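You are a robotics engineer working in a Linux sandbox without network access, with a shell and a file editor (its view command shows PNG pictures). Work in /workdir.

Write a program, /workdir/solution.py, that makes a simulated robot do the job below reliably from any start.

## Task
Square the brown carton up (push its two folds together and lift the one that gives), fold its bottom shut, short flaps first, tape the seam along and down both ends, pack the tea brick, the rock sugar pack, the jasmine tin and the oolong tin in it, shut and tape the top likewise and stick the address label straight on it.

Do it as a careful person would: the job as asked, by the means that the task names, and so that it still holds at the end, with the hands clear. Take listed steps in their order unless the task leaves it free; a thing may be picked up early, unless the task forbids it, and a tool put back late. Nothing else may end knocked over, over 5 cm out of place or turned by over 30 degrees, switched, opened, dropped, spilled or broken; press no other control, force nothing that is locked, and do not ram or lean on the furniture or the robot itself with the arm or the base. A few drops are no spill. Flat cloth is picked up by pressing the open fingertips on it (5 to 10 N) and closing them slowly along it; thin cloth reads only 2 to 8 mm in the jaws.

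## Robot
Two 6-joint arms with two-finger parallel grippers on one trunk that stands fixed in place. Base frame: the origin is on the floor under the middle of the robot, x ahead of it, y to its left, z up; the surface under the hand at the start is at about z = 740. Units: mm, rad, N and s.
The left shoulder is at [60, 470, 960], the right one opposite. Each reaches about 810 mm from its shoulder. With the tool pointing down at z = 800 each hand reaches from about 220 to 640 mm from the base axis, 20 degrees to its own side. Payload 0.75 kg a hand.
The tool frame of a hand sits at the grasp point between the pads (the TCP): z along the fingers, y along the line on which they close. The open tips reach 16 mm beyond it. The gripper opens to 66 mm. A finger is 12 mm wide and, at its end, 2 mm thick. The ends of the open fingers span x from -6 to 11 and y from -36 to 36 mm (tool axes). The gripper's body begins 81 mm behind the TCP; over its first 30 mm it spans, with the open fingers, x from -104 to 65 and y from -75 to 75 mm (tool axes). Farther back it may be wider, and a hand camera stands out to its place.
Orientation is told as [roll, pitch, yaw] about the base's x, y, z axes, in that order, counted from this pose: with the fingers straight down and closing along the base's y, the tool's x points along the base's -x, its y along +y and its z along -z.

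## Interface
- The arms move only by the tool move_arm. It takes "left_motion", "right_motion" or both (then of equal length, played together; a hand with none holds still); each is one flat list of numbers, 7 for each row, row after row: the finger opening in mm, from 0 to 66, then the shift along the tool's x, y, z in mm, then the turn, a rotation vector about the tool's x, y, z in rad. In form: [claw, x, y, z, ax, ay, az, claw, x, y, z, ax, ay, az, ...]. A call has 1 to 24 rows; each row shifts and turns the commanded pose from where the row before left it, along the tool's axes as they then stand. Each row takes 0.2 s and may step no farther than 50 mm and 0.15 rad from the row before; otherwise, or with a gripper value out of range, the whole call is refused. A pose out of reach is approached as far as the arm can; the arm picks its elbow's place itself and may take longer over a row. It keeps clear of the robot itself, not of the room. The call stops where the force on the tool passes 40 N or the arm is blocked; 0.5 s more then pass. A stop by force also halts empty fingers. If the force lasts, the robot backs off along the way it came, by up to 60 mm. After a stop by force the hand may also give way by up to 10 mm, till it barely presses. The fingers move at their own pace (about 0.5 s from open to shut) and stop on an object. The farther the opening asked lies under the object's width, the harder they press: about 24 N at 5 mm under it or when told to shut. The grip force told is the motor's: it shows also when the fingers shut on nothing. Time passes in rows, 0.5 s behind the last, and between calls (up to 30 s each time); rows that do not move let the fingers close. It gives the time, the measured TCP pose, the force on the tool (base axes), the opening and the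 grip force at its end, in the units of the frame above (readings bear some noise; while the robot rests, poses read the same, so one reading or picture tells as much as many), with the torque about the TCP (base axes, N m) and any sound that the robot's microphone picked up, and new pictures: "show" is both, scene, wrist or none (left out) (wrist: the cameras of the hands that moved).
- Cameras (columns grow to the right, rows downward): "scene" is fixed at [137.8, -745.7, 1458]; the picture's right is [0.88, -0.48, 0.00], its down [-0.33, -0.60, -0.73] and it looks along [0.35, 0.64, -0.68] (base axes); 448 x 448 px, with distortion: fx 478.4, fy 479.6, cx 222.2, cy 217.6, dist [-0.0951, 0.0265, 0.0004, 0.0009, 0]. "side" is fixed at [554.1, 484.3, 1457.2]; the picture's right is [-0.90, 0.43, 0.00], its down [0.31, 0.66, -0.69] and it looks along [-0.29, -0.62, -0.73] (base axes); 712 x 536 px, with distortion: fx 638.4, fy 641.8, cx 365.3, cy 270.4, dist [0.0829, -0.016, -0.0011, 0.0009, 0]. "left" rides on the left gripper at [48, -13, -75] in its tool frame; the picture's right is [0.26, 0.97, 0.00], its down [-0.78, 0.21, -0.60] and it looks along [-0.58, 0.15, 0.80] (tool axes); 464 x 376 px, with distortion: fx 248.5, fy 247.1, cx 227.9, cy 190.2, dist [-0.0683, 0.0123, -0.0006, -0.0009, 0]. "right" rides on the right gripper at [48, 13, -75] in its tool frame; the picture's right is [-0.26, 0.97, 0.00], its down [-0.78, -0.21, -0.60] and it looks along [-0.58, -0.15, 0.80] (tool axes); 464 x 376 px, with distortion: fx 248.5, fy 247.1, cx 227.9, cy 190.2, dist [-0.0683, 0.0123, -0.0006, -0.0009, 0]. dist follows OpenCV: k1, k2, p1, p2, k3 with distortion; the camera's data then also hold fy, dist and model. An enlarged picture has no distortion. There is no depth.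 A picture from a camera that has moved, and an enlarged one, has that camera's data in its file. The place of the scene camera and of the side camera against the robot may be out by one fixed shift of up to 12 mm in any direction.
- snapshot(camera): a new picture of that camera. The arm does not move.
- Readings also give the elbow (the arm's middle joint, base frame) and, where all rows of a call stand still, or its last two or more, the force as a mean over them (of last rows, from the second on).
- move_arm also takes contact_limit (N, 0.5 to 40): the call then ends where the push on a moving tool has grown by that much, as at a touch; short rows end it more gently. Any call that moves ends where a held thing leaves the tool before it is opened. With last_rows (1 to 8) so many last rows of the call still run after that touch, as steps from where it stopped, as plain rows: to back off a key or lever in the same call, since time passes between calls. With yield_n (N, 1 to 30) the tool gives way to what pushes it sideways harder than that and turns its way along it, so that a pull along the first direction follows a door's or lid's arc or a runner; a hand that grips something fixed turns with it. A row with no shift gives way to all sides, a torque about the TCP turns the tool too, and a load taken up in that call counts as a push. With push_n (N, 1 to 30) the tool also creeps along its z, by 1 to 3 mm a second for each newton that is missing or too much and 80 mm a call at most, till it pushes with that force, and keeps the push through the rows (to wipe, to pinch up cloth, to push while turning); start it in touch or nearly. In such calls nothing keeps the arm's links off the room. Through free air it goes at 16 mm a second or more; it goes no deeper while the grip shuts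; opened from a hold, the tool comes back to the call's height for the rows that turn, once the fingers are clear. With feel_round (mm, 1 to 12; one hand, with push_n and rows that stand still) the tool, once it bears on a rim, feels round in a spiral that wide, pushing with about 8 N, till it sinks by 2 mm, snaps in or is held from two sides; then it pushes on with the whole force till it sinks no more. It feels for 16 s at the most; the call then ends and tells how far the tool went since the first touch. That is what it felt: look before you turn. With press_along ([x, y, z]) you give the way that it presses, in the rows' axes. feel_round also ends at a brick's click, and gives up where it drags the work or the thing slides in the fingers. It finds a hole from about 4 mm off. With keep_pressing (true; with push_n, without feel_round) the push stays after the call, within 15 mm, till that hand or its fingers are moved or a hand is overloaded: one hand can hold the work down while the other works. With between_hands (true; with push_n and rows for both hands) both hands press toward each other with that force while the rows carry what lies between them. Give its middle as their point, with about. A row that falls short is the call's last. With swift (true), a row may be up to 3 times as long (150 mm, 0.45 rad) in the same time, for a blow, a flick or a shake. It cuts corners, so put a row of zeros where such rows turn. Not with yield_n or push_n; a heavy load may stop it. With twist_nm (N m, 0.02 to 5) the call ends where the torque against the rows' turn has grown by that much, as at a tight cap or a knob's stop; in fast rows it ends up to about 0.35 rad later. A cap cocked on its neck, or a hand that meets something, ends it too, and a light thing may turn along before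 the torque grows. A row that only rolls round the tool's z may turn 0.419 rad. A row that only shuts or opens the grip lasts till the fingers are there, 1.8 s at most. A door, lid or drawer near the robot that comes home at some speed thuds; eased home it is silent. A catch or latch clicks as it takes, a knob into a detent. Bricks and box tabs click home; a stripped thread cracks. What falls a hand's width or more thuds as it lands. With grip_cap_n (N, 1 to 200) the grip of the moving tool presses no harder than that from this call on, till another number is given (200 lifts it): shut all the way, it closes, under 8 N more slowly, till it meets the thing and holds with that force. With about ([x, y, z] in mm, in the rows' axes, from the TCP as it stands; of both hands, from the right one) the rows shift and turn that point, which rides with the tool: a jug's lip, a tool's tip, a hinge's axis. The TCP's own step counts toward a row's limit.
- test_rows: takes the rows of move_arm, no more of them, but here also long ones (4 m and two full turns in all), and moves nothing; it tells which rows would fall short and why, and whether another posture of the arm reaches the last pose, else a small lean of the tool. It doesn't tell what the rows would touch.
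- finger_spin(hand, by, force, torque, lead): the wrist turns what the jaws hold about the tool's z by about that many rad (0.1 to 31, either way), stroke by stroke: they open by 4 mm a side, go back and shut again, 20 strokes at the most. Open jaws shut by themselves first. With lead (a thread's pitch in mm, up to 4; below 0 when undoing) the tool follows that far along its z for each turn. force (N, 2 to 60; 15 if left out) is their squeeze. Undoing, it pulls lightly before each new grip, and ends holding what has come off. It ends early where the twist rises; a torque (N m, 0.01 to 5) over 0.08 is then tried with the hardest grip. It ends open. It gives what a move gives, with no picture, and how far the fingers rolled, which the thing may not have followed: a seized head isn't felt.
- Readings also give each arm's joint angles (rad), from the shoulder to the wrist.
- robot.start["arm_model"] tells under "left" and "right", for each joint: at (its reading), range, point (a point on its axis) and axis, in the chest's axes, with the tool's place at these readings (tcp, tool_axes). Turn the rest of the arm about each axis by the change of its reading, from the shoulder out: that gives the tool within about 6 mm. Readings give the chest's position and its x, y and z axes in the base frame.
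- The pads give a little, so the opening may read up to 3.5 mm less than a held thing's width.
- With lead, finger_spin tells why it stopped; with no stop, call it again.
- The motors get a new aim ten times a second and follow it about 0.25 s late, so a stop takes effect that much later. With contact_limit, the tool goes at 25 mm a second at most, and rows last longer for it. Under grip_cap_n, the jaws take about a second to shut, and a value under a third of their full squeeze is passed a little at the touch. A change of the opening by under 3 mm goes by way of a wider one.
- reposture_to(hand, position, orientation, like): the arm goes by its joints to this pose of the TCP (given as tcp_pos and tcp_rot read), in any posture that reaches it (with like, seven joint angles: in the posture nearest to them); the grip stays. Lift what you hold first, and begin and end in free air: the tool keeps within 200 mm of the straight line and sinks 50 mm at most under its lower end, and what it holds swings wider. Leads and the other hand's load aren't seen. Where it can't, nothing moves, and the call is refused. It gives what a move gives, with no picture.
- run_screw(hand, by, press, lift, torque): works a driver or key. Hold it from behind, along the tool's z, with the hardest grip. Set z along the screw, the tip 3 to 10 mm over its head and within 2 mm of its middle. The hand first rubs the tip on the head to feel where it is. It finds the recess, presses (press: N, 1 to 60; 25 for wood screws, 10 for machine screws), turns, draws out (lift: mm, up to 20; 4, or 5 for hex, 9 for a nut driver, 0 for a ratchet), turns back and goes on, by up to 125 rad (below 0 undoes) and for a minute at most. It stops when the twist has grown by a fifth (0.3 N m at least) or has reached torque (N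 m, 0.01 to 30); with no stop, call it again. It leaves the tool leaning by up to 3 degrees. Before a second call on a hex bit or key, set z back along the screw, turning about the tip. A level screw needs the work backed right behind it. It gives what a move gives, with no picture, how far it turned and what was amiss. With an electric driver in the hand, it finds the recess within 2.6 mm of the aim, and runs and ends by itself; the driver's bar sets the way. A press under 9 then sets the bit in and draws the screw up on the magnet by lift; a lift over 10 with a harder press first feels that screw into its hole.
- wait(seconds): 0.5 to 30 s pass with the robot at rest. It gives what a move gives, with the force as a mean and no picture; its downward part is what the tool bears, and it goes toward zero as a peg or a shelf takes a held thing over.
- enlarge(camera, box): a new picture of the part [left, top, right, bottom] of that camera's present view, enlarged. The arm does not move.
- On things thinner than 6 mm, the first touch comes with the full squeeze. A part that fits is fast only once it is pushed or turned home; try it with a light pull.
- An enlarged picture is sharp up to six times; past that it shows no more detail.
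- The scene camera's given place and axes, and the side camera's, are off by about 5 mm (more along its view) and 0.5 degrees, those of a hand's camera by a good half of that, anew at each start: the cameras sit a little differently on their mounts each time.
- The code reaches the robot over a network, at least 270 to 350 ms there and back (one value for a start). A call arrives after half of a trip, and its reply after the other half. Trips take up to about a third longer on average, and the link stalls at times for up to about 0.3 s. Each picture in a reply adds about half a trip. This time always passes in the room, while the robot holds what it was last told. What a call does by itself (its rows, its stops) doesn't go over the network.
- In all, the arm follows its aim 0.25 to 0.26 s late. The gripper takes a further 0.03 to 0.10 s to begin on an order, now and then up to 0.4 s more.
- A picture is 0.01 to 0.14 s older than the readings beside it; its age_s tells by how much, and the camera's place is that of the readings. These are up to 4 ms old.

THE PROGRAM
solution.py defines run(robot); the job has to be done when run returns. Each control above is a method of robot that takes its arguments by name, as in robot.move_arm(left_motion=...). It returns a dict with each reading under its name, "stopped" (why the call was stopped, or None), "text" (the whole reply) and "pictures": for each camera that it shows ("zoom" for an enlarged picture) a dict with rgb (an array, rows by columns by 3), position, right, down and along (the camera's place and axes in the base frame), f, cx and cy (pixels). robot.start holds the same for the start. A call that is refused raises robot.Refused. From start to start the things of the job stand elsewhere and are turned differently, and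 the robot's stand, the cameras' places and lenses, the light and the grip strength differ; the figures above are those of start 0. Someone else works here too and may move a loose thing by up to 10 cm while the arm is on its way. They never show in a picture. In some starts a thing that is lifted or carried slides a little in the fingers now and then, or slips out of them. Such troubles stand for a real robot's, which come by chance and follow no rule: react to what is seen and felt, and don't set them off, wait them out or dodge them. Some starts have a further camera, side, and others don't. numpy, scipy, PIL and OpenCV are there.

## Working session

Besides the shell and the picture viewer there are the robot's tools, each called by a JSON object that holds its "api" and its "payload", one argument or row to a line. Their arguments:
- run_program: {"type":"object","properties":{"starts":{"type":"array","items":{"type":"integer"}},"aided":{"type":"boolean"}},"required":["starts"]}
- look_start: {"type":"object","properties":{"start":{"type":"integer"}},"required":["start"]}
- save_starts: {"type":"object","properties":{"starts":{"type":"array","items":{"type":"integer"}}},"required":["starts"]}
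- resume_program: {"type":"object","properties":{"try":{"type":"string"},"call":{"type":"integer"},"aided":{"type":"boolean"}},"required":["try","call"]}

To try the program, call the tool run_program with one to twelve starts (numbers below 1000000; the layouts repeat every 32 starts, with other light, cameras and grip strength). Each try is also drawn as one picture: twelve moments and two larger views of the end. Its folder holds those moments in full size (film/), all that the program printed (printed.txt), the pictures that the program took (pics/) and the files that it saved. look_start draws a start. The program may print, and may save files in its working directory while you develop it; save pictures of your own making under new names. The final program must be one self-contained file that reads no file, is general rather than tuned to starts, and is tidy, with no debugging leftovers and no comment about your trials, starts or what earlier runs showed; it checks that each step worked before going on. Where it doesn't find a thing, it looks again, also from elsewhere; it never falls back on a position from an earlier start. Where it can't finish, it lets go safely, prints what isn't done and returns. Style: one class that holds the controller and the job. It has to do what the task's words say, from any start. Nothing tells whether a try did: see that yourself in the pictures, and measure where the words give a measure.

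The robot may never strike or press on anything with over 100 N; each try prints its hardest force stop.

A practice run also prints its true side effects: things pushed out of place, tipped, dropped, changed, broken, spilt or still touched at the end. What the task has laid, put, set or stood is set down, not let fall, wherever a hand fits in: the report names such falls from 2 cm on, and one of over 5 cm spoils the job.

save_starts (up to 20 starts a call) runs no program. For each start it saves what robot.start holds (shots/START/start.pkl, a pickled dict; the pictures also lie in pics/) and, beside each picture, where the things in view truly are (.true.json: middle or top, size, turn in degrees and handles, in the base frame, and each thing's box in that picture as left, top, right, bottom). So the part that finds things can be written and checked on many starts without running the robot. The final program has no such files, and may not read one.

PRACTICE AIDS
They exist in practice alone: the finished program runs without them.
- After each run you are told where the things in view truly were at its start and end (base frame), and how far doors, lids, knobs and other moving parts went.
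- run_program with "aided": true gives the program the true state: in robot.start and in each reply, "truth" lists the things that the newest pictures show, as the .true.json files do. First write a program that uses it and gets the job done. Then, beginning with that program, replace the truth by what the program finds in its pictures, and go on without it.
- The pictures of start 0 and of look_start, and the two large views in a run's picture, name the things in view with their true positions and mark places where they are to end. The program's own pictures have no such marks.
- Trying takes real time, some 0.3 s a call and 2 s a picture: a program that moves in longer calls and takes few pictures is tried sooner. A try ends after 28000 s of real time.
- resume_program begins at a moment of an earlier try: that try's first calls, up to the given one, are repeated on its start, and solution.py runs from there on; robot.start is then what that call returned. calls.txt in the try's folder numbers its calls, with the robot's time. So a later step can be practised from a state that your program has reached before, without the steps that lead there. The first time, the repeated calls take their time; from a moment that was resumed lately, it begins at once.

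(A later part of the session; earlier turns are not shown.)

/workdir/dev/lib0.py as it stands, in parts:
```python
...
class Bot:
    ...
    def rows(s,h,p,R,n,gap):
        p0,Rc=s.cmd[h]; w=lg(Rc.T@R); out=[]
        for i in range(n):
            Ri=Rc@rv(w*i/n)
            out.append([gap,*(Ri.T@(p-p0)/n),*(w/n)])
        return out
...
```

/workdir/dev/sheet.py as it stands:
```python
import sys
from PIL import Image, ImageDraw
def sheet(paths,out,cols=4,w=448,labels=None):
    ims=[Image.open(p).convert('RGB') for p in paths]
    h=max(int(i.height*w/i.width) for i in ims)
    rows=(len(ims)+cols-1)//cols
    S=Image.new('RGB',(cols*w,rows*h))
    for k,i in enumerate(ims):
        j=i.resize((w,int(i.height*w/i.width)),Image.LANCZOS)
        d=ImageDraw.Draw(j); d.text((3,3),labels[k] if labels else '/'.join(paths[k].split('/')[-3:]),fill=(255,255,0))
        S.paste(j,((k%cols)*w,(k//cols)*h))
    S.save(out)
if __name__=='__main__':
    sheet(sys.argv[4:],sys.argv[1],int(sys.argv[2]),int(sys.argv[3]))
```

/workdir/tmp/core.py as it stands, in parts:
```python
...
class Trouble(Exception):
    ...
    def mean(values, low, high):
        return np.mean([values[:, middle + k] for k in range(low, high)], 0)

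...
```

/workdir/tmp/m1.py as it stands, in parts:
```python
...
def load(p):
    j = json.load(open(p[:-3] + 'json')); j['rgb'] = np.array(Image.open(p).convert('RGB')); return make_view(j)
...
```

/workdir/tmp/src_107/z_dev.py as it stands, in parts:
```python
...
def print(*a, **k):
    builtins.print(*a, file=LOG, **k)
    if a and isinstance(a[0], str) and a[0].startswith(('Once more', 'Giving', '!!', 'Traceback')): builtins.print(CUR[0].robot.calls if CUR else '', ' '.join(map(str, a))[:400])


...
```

View /workdir/tmp/o.png

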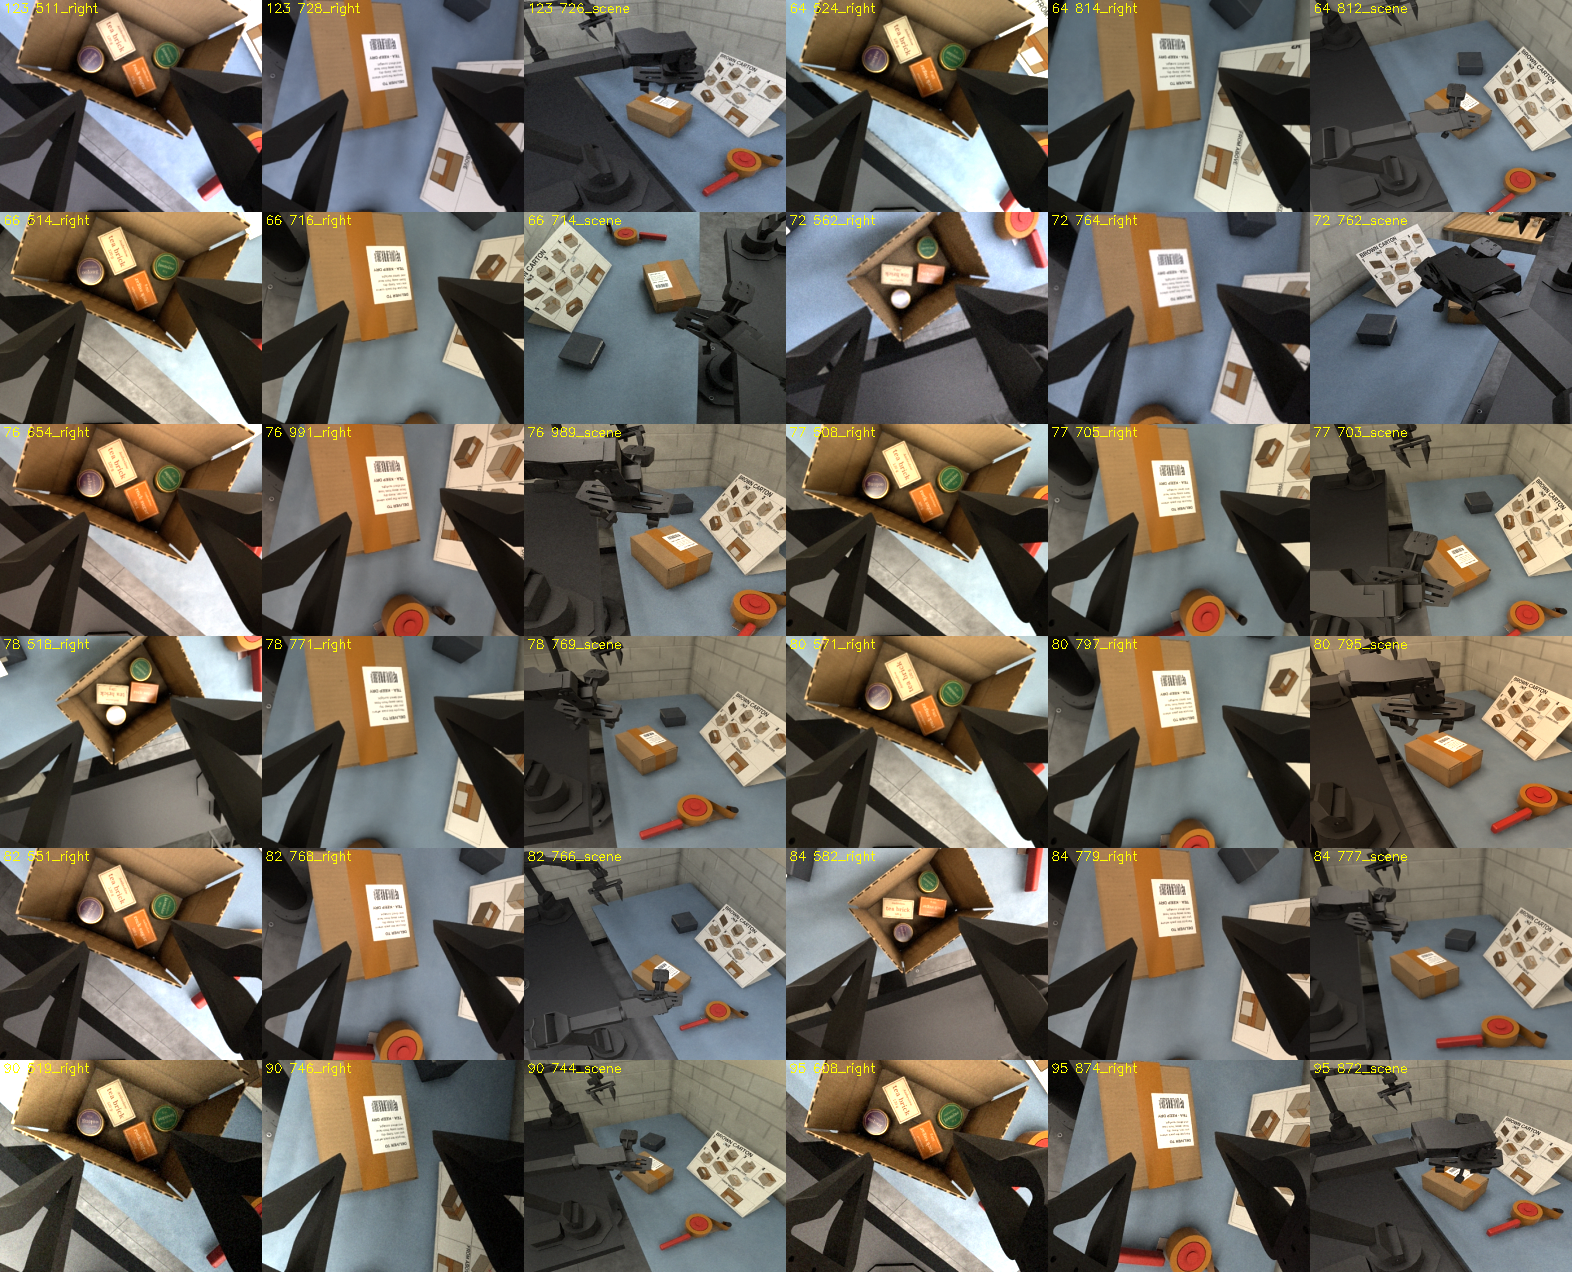

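```bash
cd /workdir && for s in 64 76 84 72 95 78 80 82; do echo "== $s"; grep -n -i "stop\|left the tool\|thud\|snap" runs/109_start$s/calls.txt | cut -c1-200 | head -12; done; head -5 runs/109_start64/calls.txt; ls runs/109_start64 runs/109_start64/film
```

```text
== 64
5:5 9.5 s snapshot
6:6 10.0 s snapshot
7:7 10.5 s snapshot
8:8 11.0 s snapshot
36:36 119.9 s snapshot
37:37 120.4 s snapshot
40:40 145.1 s snapshot
41:41 145.6 s snapshot
42:42 146.0 s snapshot
50:50 165.2 s snapshot
51:51 165.6 s snapshot
52:52 166.1 s snapshot
== 76
5:5 9.6 s snapshot
6:6 10.1 s snapshot
7:7 10.6 s snapshot
8:8 11.1 s snapshot
37:37 132.1 s snapshot
38:38 132.6 s snapshot
41:41 158.4 s snapshot
42:42 158.8 s snapshot
43:43 159.3 s snapshot
53:53 178.9 s snapshot
54:54 179.4 s snapshot
55:55 179.8 s snapshot
== 84
5:5 9.6 s snapshot
6:6 10.1 s snapshot
7:7 10.7 s snapshot
8:8 11.2 s snapshot
35:35 115.2 s snapshot
36:36 115.7 s snapshot
39:39 142.7 s snapshot
40:40 143.2 s snapshot
41:41 143.8 s snapshot
50:50 166.0 s snapshot
51:51 166.5 s snapshot
52:52 167.0 s snapshot
== 72
5:5 9.6 s snapshot
6:6 10.1 s snapshot
7:7 10.6 s snapshot
8:8 11.1 s snapshot
38:38 136.9 s snapshot
39:39 137.4 s snapshot
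42:42 162.2 s snapshot
43:43 162.7 s snapshot
44:44 163.3 s snapshot
54:54 184.9 s snapshot
55:55 185.4 s snapshot
56:56 185.9 s snapshot
== 95
5:5 9.7 s snapshot
6:6 10.2 s snapshot
7:7 10.7 s snapshot
8:8 11.2 s snapshot
37:37 130.9 s snapshot
38:38 131.4 s snapshot
41:41 156.9 s snapshot
42:42 157.3 s snapshot
43:43 157.8 s snapshot
51:51 178.1 s snapshot
52:52 178.5 s snapshot
53:53 179.0 s snapshot
== 78
5:5 9.5 s snapshot
6:6 10.0 s snapshot
7:7 10.5 s snapshot
8:8 11.0 s snapshot
37:37 121.5 s snapshot
38:38 121.9 s snapshot
41:41 149.9 s snapshot
42:42 150.4 s snapshot
43:43 150.9 s snapshot
52:52 170.5 s snapshot
53:53 170.9 s snapshot
54:54 171.4 s snapshot
== 80
5:5 9.6 s snapshot
6:6 10.2 s snapshot
7:7 10.7 s snapshot
8:8 11.1 s snapshot
35:35 127.4 s snapshot
36:36 127.9 s snapshot
39:39 155.3 s snapshot
40:40 155.8 s snapshot
41:41 156.3 s snapshot
49:49 174.9 s snapshot
50:50 175.4 s snapshot
51:51 175.9 s snapshot
== 82
5:5 9.7 s snapshot
6:6 10.2 s snapshot
7:7 10.8 s snapshot
8:8 11.3 s snapshot
37:37 130.3 s snapshot
38:38 130.9 s snapshot
41:41 156.3 s snapshot
42:42 156.9 s snapshot
43:43 157.5 s snapshot
51:51 177.7 s snapshot
52:52 178.3 s snapshot
53:53 178.8 s snapshot
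1 0.9 s reposture_to
2 2.0 s reposture_to
3 6.0 s move_arm
4 9.2 s move_arm
5 9.5 s snapshot
runs/109_start64:
calls.txt
film
film.png
pics
printed.txt
solution.py

runs/109_start64/film:
00_0s.png
01_103s.png
02_299s.png
03_542s.png
04_678s.png
05_891s.png
06_1150s.png
07_1218s.png
08_1302s.png
09_1375s.png
10_1525s.png
11_1630s.png
```

```bash
cd /workdir && cat > dev/walls.py <<'E'
"""contact sheet of the looks at both end walls after each taping"""
import sys, glob, json, numpy as np, cv2, os
run = sys.argv[1]; rows = []
num = lambda p: int(os.path.basename(p).split('_')[0])
for d in sorted(glob.glob(f'runs/{run}_start*')):
    pics = sorted(glob.glob(d + '/pics/*.png'), key=num)
    cams = [os.path.basename(p)[:-4].split('_')[1] for p in pics]
    found = []
    for k in range(len(pics) - 1):
        if cams[k] == 'right' and cams[k + 1] == 'left' and os.path.exists(pics[k][:-3] + 'json') and os.path.exists(pics[k + 1][:-3] + 'json'):
            a, b = (json.load(open(p[:-3] + 'json')) for p in pics[k:k + 2])
            pa, pb = np.array(a['position']), np.array(b['position'])
            if num(pics[k]) > 200 and num(pics[k + 1]) - num(pics[k]) in (2, 3, 4, 5) and pa[1] < -300 and pb[1] > -100 and pa[2] < 1200 and pb[2] < 1200 and a['along'][1] > 0 and b['along'][1] < 0:
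                found.append((pics[k], pics[k + 1]))
    print(d, [(num(a), num(b)) for a, b in found])
    cells = []
    for p in (*found[0], *found[-1]):
        im = cv2.imread(p); im = cv2.resize(im, (232, 188), interpolation=cv2.INTER_AREA)
        im = np.clip(im * (100 / im.mean()), 0, 255).astype(np.uint8)
        cv2.putText(im, d.split('start')[1] + ' ' + os.path.basename(p)[:-4], (3, 12), 0, 0.42, (0, 255, 255)); cells.append(im)
    rows.append(np.hstack(cells))
if len(rows) % 2: rows.append(rows[0] * 0)
cv2.imwrite('tmp/o.png', np.vstack([np.hstack(rows[k:k + 2]) for k in range(0, len(rows), 2)]))
E
python3 dev/walls.py 109
```

```text
runs/109_start123 [(204, 206), (281, 283), (589, 591), (667, 669)]
runs/109_start64 [(202, 204), (281, 284), (292, 294), (597, 599), (688, 690), (758, 760)]
runs/109_start66 [(207, 210), (282, 284), (590, 592), (661, 663)]
runs/109_start72 [(223, 226), (297, 299), (321, 323), (635, 637), (707, 709)]
runs/109_start76 [(260, 262), (359, 361), (369, 371), (736, 738), (860, 862), (930, 932)]
runs/109_start77 [(205, 207), (278, 280), (581, 583), (648, 650)]
runs/109_start78 [(208, 210), (279, 281), (594, 596), (715, 717)]
runs/109_start80 [(249, 251), (324, 326), (654, 656), (735, 737)]
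runs/109_start82 [(229, 231), (299, 301), (622, 624), (710, 712)]
runs/109_start84 [(245, 247), (319, 321), (652, 654), (724, 726)]
runs/109_start90 [(212, 214), (286, 288), (599, 601), (673, 675)]
runs/109_start95 [(295, 297), (366, 368), (685, 687), (750, 752), (818, 820)]
```

```bash
cd /workdir && sed -i 's/(\*found\[0\], \*found\[-1\])/(*found[1], *found[-1])/' dev/walls.py && python3 dev/walls.py 109 > /dev/null
```

```text
(no output)
```

View /workdir/tmp/o.png

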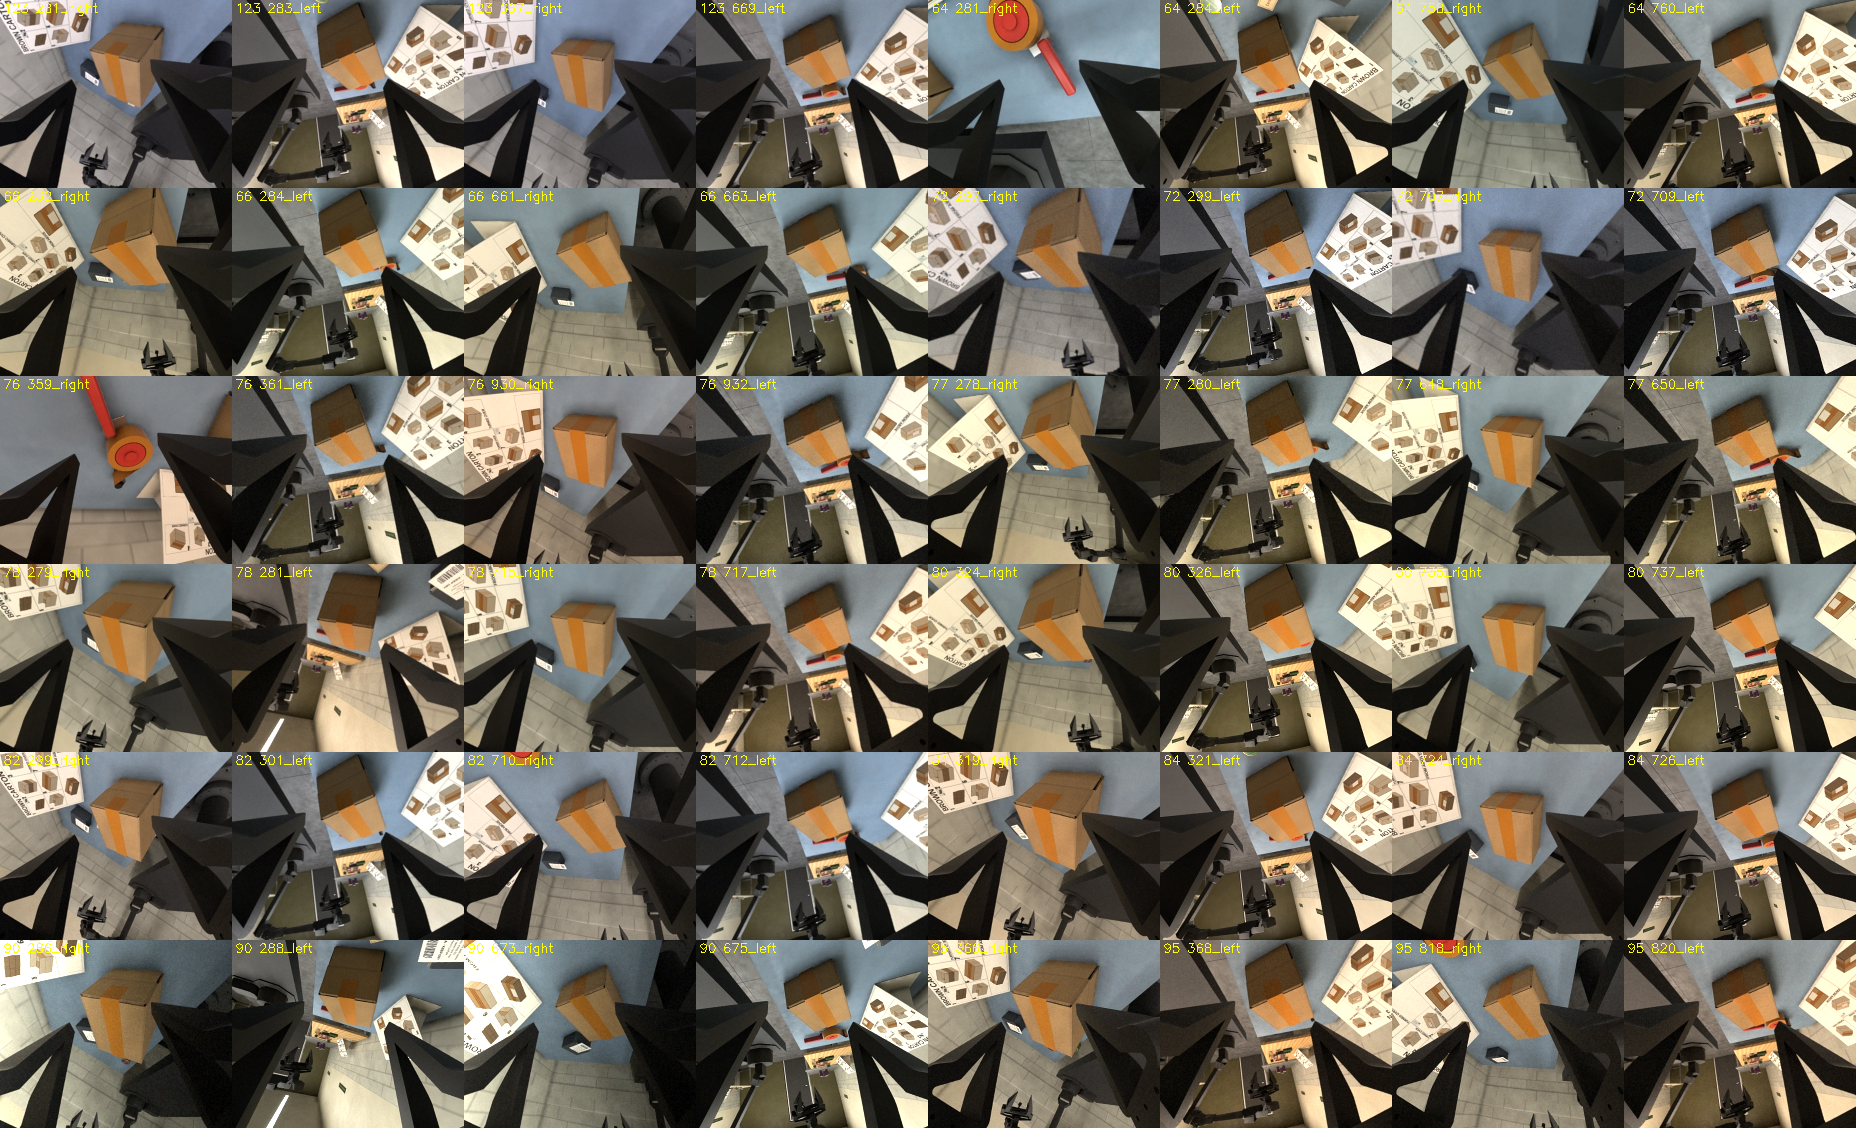

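```bash
cd /workdir && cat > tmp/far.py <<'E'
import cv2, numpy as np
L={123:(283,669),64:(294,760),66:(284,663),72:(299,709),76:(371,932),77:(280,650),78:(281,717),80:(326,737),82:(301,712),84:(321,726),90:(288,675),95:(368,820)}
cells=[]
def cell(s,n,c):
    im=cv2.imread(f'runs/109_start{s}/pics/{n}_{c}.png')[20:220,130:330].astype(np.float32)
    im=(255*(im/255)**0.55).astype(np.uint8); hsv=cv2.cvtColor(im,cv2.COLOR_BGR2HSV); hsv[...,1]=np.clip(hsv[...,1]*1.7,0,255); im=cv2.cvtColor(hsv,cv2.COLOR_HSV2BGR)
    im=cv2.resize(im,(230,230)); cv2.putText(im,f'{s} {n} {c}',(3,12),0,.45,(0,255,255)); return im
for s,ns in L.items(): cells+=[cell(s,n,'left') for n in ns]
cells+=[cell(64,292,'right'),cell(76,369,'right')]
while len(cells)%7: cells.append(cells[0]*0)
cv2.imwrite('tmp/o.png',np.vstack([np.hstack(cells[k:k+7]) for k in range(0,len(cells),7)]))
E
python3 tmp/far.py
```

```text
(no output)
```

View /workdir/tmp/o.png

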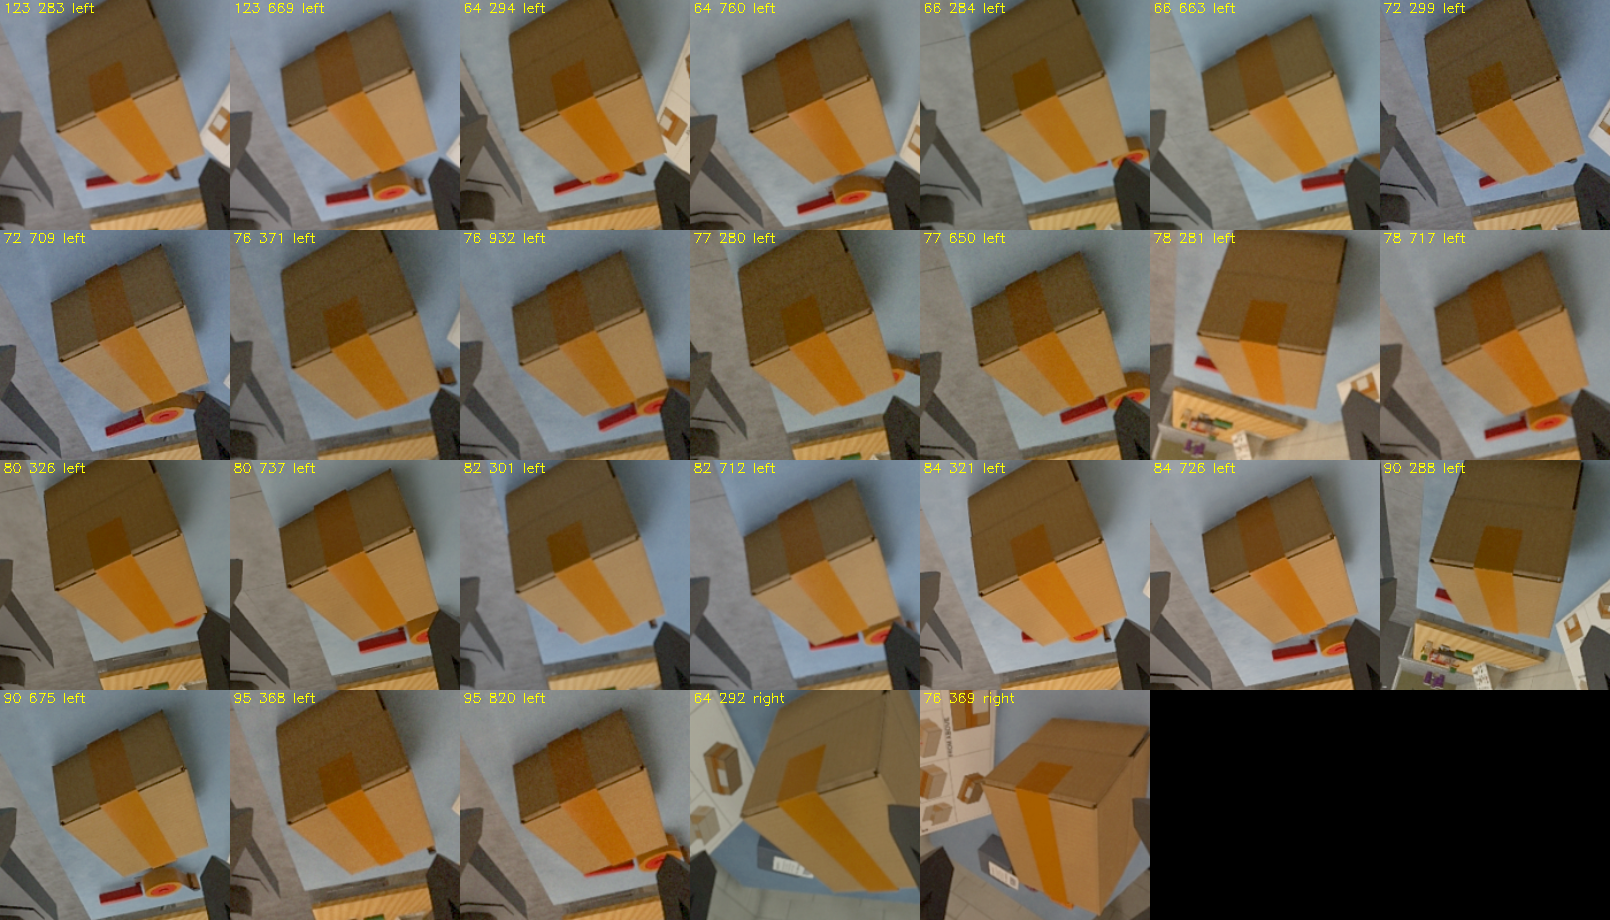

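View /workdir/runs/109_start76/film.png

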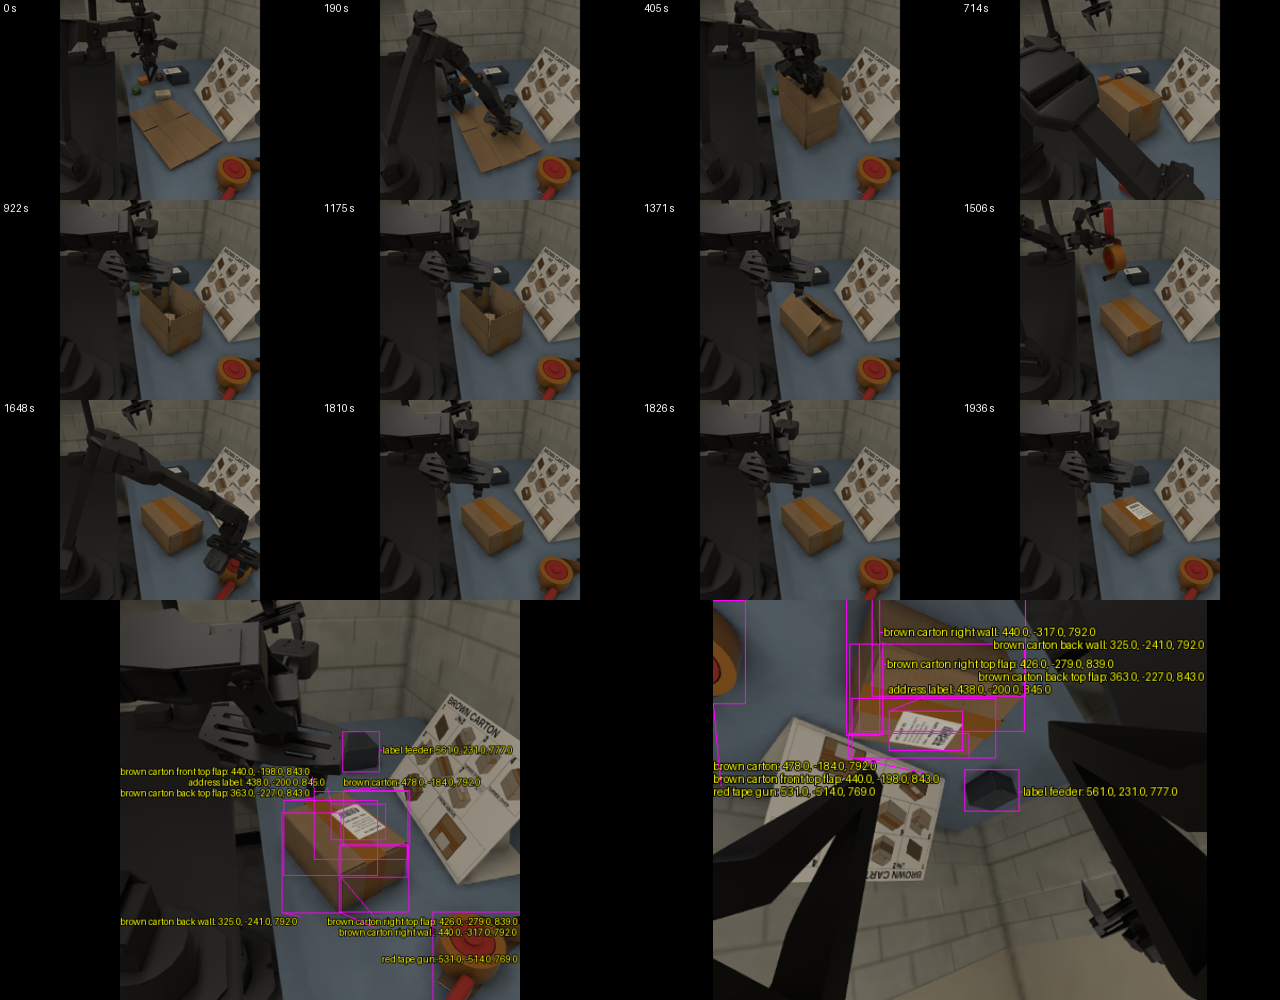

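```bash
cd /workdir && for s in 64 76 84 95 77; do echo "== $s"; grep reposture runs/109_start$s/calls.txt | awk '{printf "%s(%ss) ",$1,$2}'; echo; done; sed -n 1,100p src/e_shut.py
```

```text
== 64
1(0.9s) 2(2.0s) 156(403.0s) 225(559.2s) 365(792.5s) 367(795.5s) 543(1164.5s) 569(1211.5s) 571(1214.5s) 589(1254.4s) 636(1347.3s) 707(1503.5s) 
== 76
1(0.9s) 2(1.9s) 84(235.8s) 85(236.8s) 207(508.3s) 278(646.3s) 279(647.3s) 289(680.8s) 564(1147.4s) 565(1148.4s) 678(1388.0s) 755(1537.3s) 757(1540.4s) 778(1581.7s) 804(1635.2s) 879(1798.5s) 
== 84
1(0.9s) 2(2.0s) 71(210.9s) 72(211.9s) 199(497.3s) 272(666.6s) 395(886.8s) 397(890.0s) 602(1302.8s) 673(1469.3s) 
== 95
1(0.9s) 2(2.0s) 112(297.2s) 113(298.2s) 247(608.1s) 317(778.3s) 633(1342.1s) 651(1376.0s) 653(1379.1s) 670(1415.8s) 696(1469.0s) 767(1627.5s) 
== 77
1(1.0s) 2(2.0s) 154(412.4s) 230(587.1s) 530(1139.6s) 598(1300.7s) 

    # ------------------------------------------------------------------------------------------------------ shutting

    def middle_height(self):
        """How far the middle of the standing carton's walls is above the table."""
        return HINGE_LONG + (BOARD / 2 if self.carton.sealed else FLAP)

    def from_left(self):
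        """The left hand's axes at the carton's top, as flat as it can be while its wrist stays bent."""
        return lean(180, 47 if self.carton.sealed else 51)

    def flap_point(self, outward, across, angle, radius, off=5.0):
        """A point off the outer face of the upper flap on that side, when the flap is folded by that angle."""
        reach, hinge = (HALF_LONG, HINGE_SHORT) if outward[0] else (HALF_WIDE, HINGE_LONG)
        return (outward * (reach - radius * sin(angle) + off * cos(angle)) + across
                + Z * (self.middle_height() + hinge + radius * cos(angle) + off * sin(angle)))

    def fold_short_flaps(self):
        """Folds both short flaps in against each other; then the open right fingers take over and hold both."""
        self.note_carton(self.places['carton'] - (0, 0, self.carton.shear / 2), shear=0.0)
        upright, finger = turn(Z, -10) @ turn(X, -5) @ frame(-Z, -Y), np.array([2.5, WIDE / 2, 16])
        left, right = [], []
        for angle, off, push, down in ((0, 28, 0, 0), (0, 5, 0, 0), (25, 4, 2, 2), (50, 4, 2, 4), (75, 3, 1, 5),
                                       (100, 2, 0, 5)):
            left.append(self.on_carton(self.flap_point(X, Y * 3, angle * 1.05, 62 - angle / 10, off + 2),
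                                       self.from_left(), (-push, 0, -down)))
            right.append(self.on_carton(self.flap_point(-X, Y * (6 + angle / 8), angle, 62, off), upright,
                                        (push, 0, -down), finger))
        self.travel('left', left[0][:2], 0)
        self.travel('right', shifted(right[0], Z * 55), WIDE)
        self.go('right', right[0], step=20)
        self.settle(*HANDS, within=2.5)
        for k in range(1, 6):
            self.move({'left': left[k:k + 1], 'right': right[k:k + 1]}, step=9)
            self.rep('pushed'); self.tr()  # DEV
        self.settle(*HANDS, within=4)
        self.rep('shorts'); self.tr()  # DEV
        self.go('right', self.on_carton((0, 19, self.middle_height() + HINGE_SHORT - 11), upright, (0, 0, -7)), step=5)
        self.rep('centre'); self.tr()  # DEV
        self.go('left', (*shifted(left[-1], Z * 25), Z * 0), backed(shifted(left[-1], Z * 25), 100), step=15)
        self.rep('handed'); self.tr()  # DEV

    def fold_long_flaps(self):
        """The left hand pinches the far long flap and turns it over the short ones, which frees the right hand to shut
        the near one. Then the open left fingers shut the far flap and hold both down."""
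        def pinch(angle, down):
            point = self.flap_point(-Y, X * 86, angle, 46, 0)
            return self.on_carton(point, turn(X, -angle) @ lean(180, 47), (0, 0, -down), np.zeros(3))

        self.travel('left', backed(pinch(0, 0), 75), 56, margin=15)
        self.settle('left', within=3)
        self.go('left', pinch(0, 0), step=20)
        self.settle('left', within=3)
        self.grip('left', 0)
        self.rep('pinch'); self.tr()  # DEV
        self.go('left', pinch(16, 2), pinch(32, 4), pinch(46, 6), step=9)
        self.rep('rolled'); self.tr()  # DEV
        self.go('right', (*shifted(self.aim('right'), Z * 30), Z * 0), shifted(self.aim('right'), Z * 130), step=15)
        self.rep('up'); self.tr()  # DEV
        from_near = lean(-90, 47 if self.carton.sealed else 55)
        right = [self.on_carton(self.flap_point(Y, X * 5, angle, radius, off), from_near, (0, -push, -down))
                 for angle, radius, off, push, down in ((0, 68, 32, 0, 0), (0, 68, 6, 0, 0), (25, 66, 5, 2, 2.5),
                                                        (50, 62, 5, 2, 4.5), (75, 58, 5, 1, 6), (93, 56, 5, 0, 7))]
        self.travel('right', right[0][:2], 0)
        self.settle('right', within=3)
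        self.go('right', *right[1:], step=9)
        self.rep('near'); self.tr()  # DEV
        self.go('left', pinch(62, 4), step=9)
        self.robot.wait(seconds=10)
        self.go('left', pinch(40, 0), step=9)
        self.grip('left', 24)
        self.go('left', backed(self.aim('left'), 75), step=15)
        self.rep('out'); self.tr()  # DEV
        outer, from_left = np.array([2.5, 26, 16]), self.from_left()
        left = [self.on_carton(self.flap_point(-Y, X * 70, angle, radius, off), from_left, (0, push, -down), outer)
                for angle, radius, off, push, down in ((15, 68, 25, 0, 0), (28, 68, 5, 0, 0), (45, 68, 4, 2.5, 2.5),
                                                       (62, 67, 4, 2.5, 4.5), (78, 62, 3, 1, 6), (91, 56, 2, 0, 11))]
        self.arms['left'].gap = 52
        self.go('left', backed(left[0], 70), left[0])
        self.settle('left', within=3)
        for pose in left[1:]:
            self.move({'left': [pose], 'right': [(*right[-1][:2], right[-1][2] - pose[2] * (0.7, 0.7, 0))]}, step=9)
            self.rep('far'); self.tr()  # DEV
        self.go('right', (*backed(right[-1], 15), Z * 0), backed(right[-1], 90))
        self.rep('held'); self.tr()  # DEV
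        self.robot.wait(seconds=10)
        self.go('left', (*shifted(left[-1], Z * 15), Z * 0), shifted(left[-1], Z * 80), step=15)
        self.note_carton(self.places['carton'], flaps=SPRUNG)

    def shut(self):
        """Folds the upper flaps in. The long ones spring back halfway, and keep the short ones down."""
        self.line_up()
        self.fold_short_flaps()
        self.fold_long_flaps()
        self.see_carton()
        if min(self.carton.flaps[:2]) < 70 or min(self.carton.flaps[2:]) < 35:
            raise Trouble('the flaps did not stay folded')
```

```bash
cd /workdir && cat runs/109_start64/pics/292_right.json | head -c 600; echo; for a in "64 365 420" "64 585 625" "76 280 330" "76 570 625" "76 775 815" "84 405 445" "95 665 700"; do set -- $a; echo "== $a"; ls runs/109_start$1/pics | grep png | awk -F_ -v a=$2 -v b=$3 '$1+0>=a && $1+0<=b' | tr '\n' ' '; echo; done; sed -n 355,372p runs/109_start64/calls.txt | tr '\n' ';'
```

```text
{"position": [340.1, -489.0, 1097.3], "right": [-0.9635, 0.1936, -0.1851], "down": [-0.0958, 0.3964, 0.9131], "along": [0.2502, 0.8974, -0.3633], "f": 248.5, "cx": 227.9, "cy": 190.2, "fy": 247.1, "dist": [-0.0683, 0.0123, -0.0006, -0.0009, 0], "model": "radial", "age_s": 0.031}
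== 64 365 420
372_left.png 373_scene.png 374_side.png 389_scene.png 390_side.png 391_left.png 394_left.png 407_right.png 410_right.png 413_scene.png 414_side.png 415_left.png 417_left.png 
== 64 585 625
586_right.png 587_scene.png 588_side.png 593_right.png 597_right.png 599_left.png 600_scene.png 601_side.png 612_right.png 613_left.png 614_scene.png 615_side.png 616_right.png 618_right.png 
== 76 280 330
307_right.png 309_right.png 311_right.png 317_scene.png 318_side.png 319_right.png 320_scene.png 321_side.png 322_right.png 
== 76 570 625
582_scene.png 583_side.png 584_left.png 592_right.png 605_right.png 607_right.png 610_scene.png 611_side.png 612_left.png 615_right.png 
== 76 775 815
775_right.png 776_left.png 777_scene.png 778_side.png 779_right.png 781_right.png 783_left.png 784_scene.png 785_side.png 798_right.png 799_left.png 800_scene.png 801_side.png 802_right.png 804_right.png 
== 84 405 445
405_left.png 406_scene.png 407_side.png 408_left.png 422_scene.png 423_side.png 424_left.png 426_left.png 435_right.png 436_right.png 438_scene.png 439_side.png 440_left.png 442_left.png 
== 95 665 700
665_scene.png 666_side.png 667_scene.png 668_side.png 669_right.png 675_right.png 676_scene.png 677_side.png 681_right.png 685_right.png 687_left.png 688_scene.png 689_side.png 694_right.png 695_left.png 696_scene.png 697_side.png 698_right.png 700_right.png 
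355 779.3 s move_arm;356 781.3 s move_arm;357 781.6 s snapshot;358 783.0 s move_arm;359 784.1 s move_arm;360 785.1 s move_arm;361 786.8 s move_arm;362 788.5 s move_arm;363 790.3 s move_arm;364 791.5 s move_arm;365 792.5 s reposture_to;366 794.5 s move_arm;367 795.5 s reposture_to;368 801.1 s move_arm;369 802.5 s move_arm;370 808.3 s move_arm;371 814.2 s move_arm;372 819.0 s move_arm;
```

```bash
cd /workdir && R=runs/109_start; python3 dev/sheet.py tmp/o.png 6 300 ${R}64/pics/{391_left,394_left,407_right,413_scene,597_right,612_right}.png ${R}76/pics/{307_right,309_right,311_right,317_scene,319_right,322_right}.png ${R}76/pics/{584_left,592_right,605_right,610_scene,781_right,798_right}.png ${R}84/pics/{424_left,426_left,435_right,438_scene}.png ${R}95/pics/{685_right,694_right}.png
```

```text
(no output)
```

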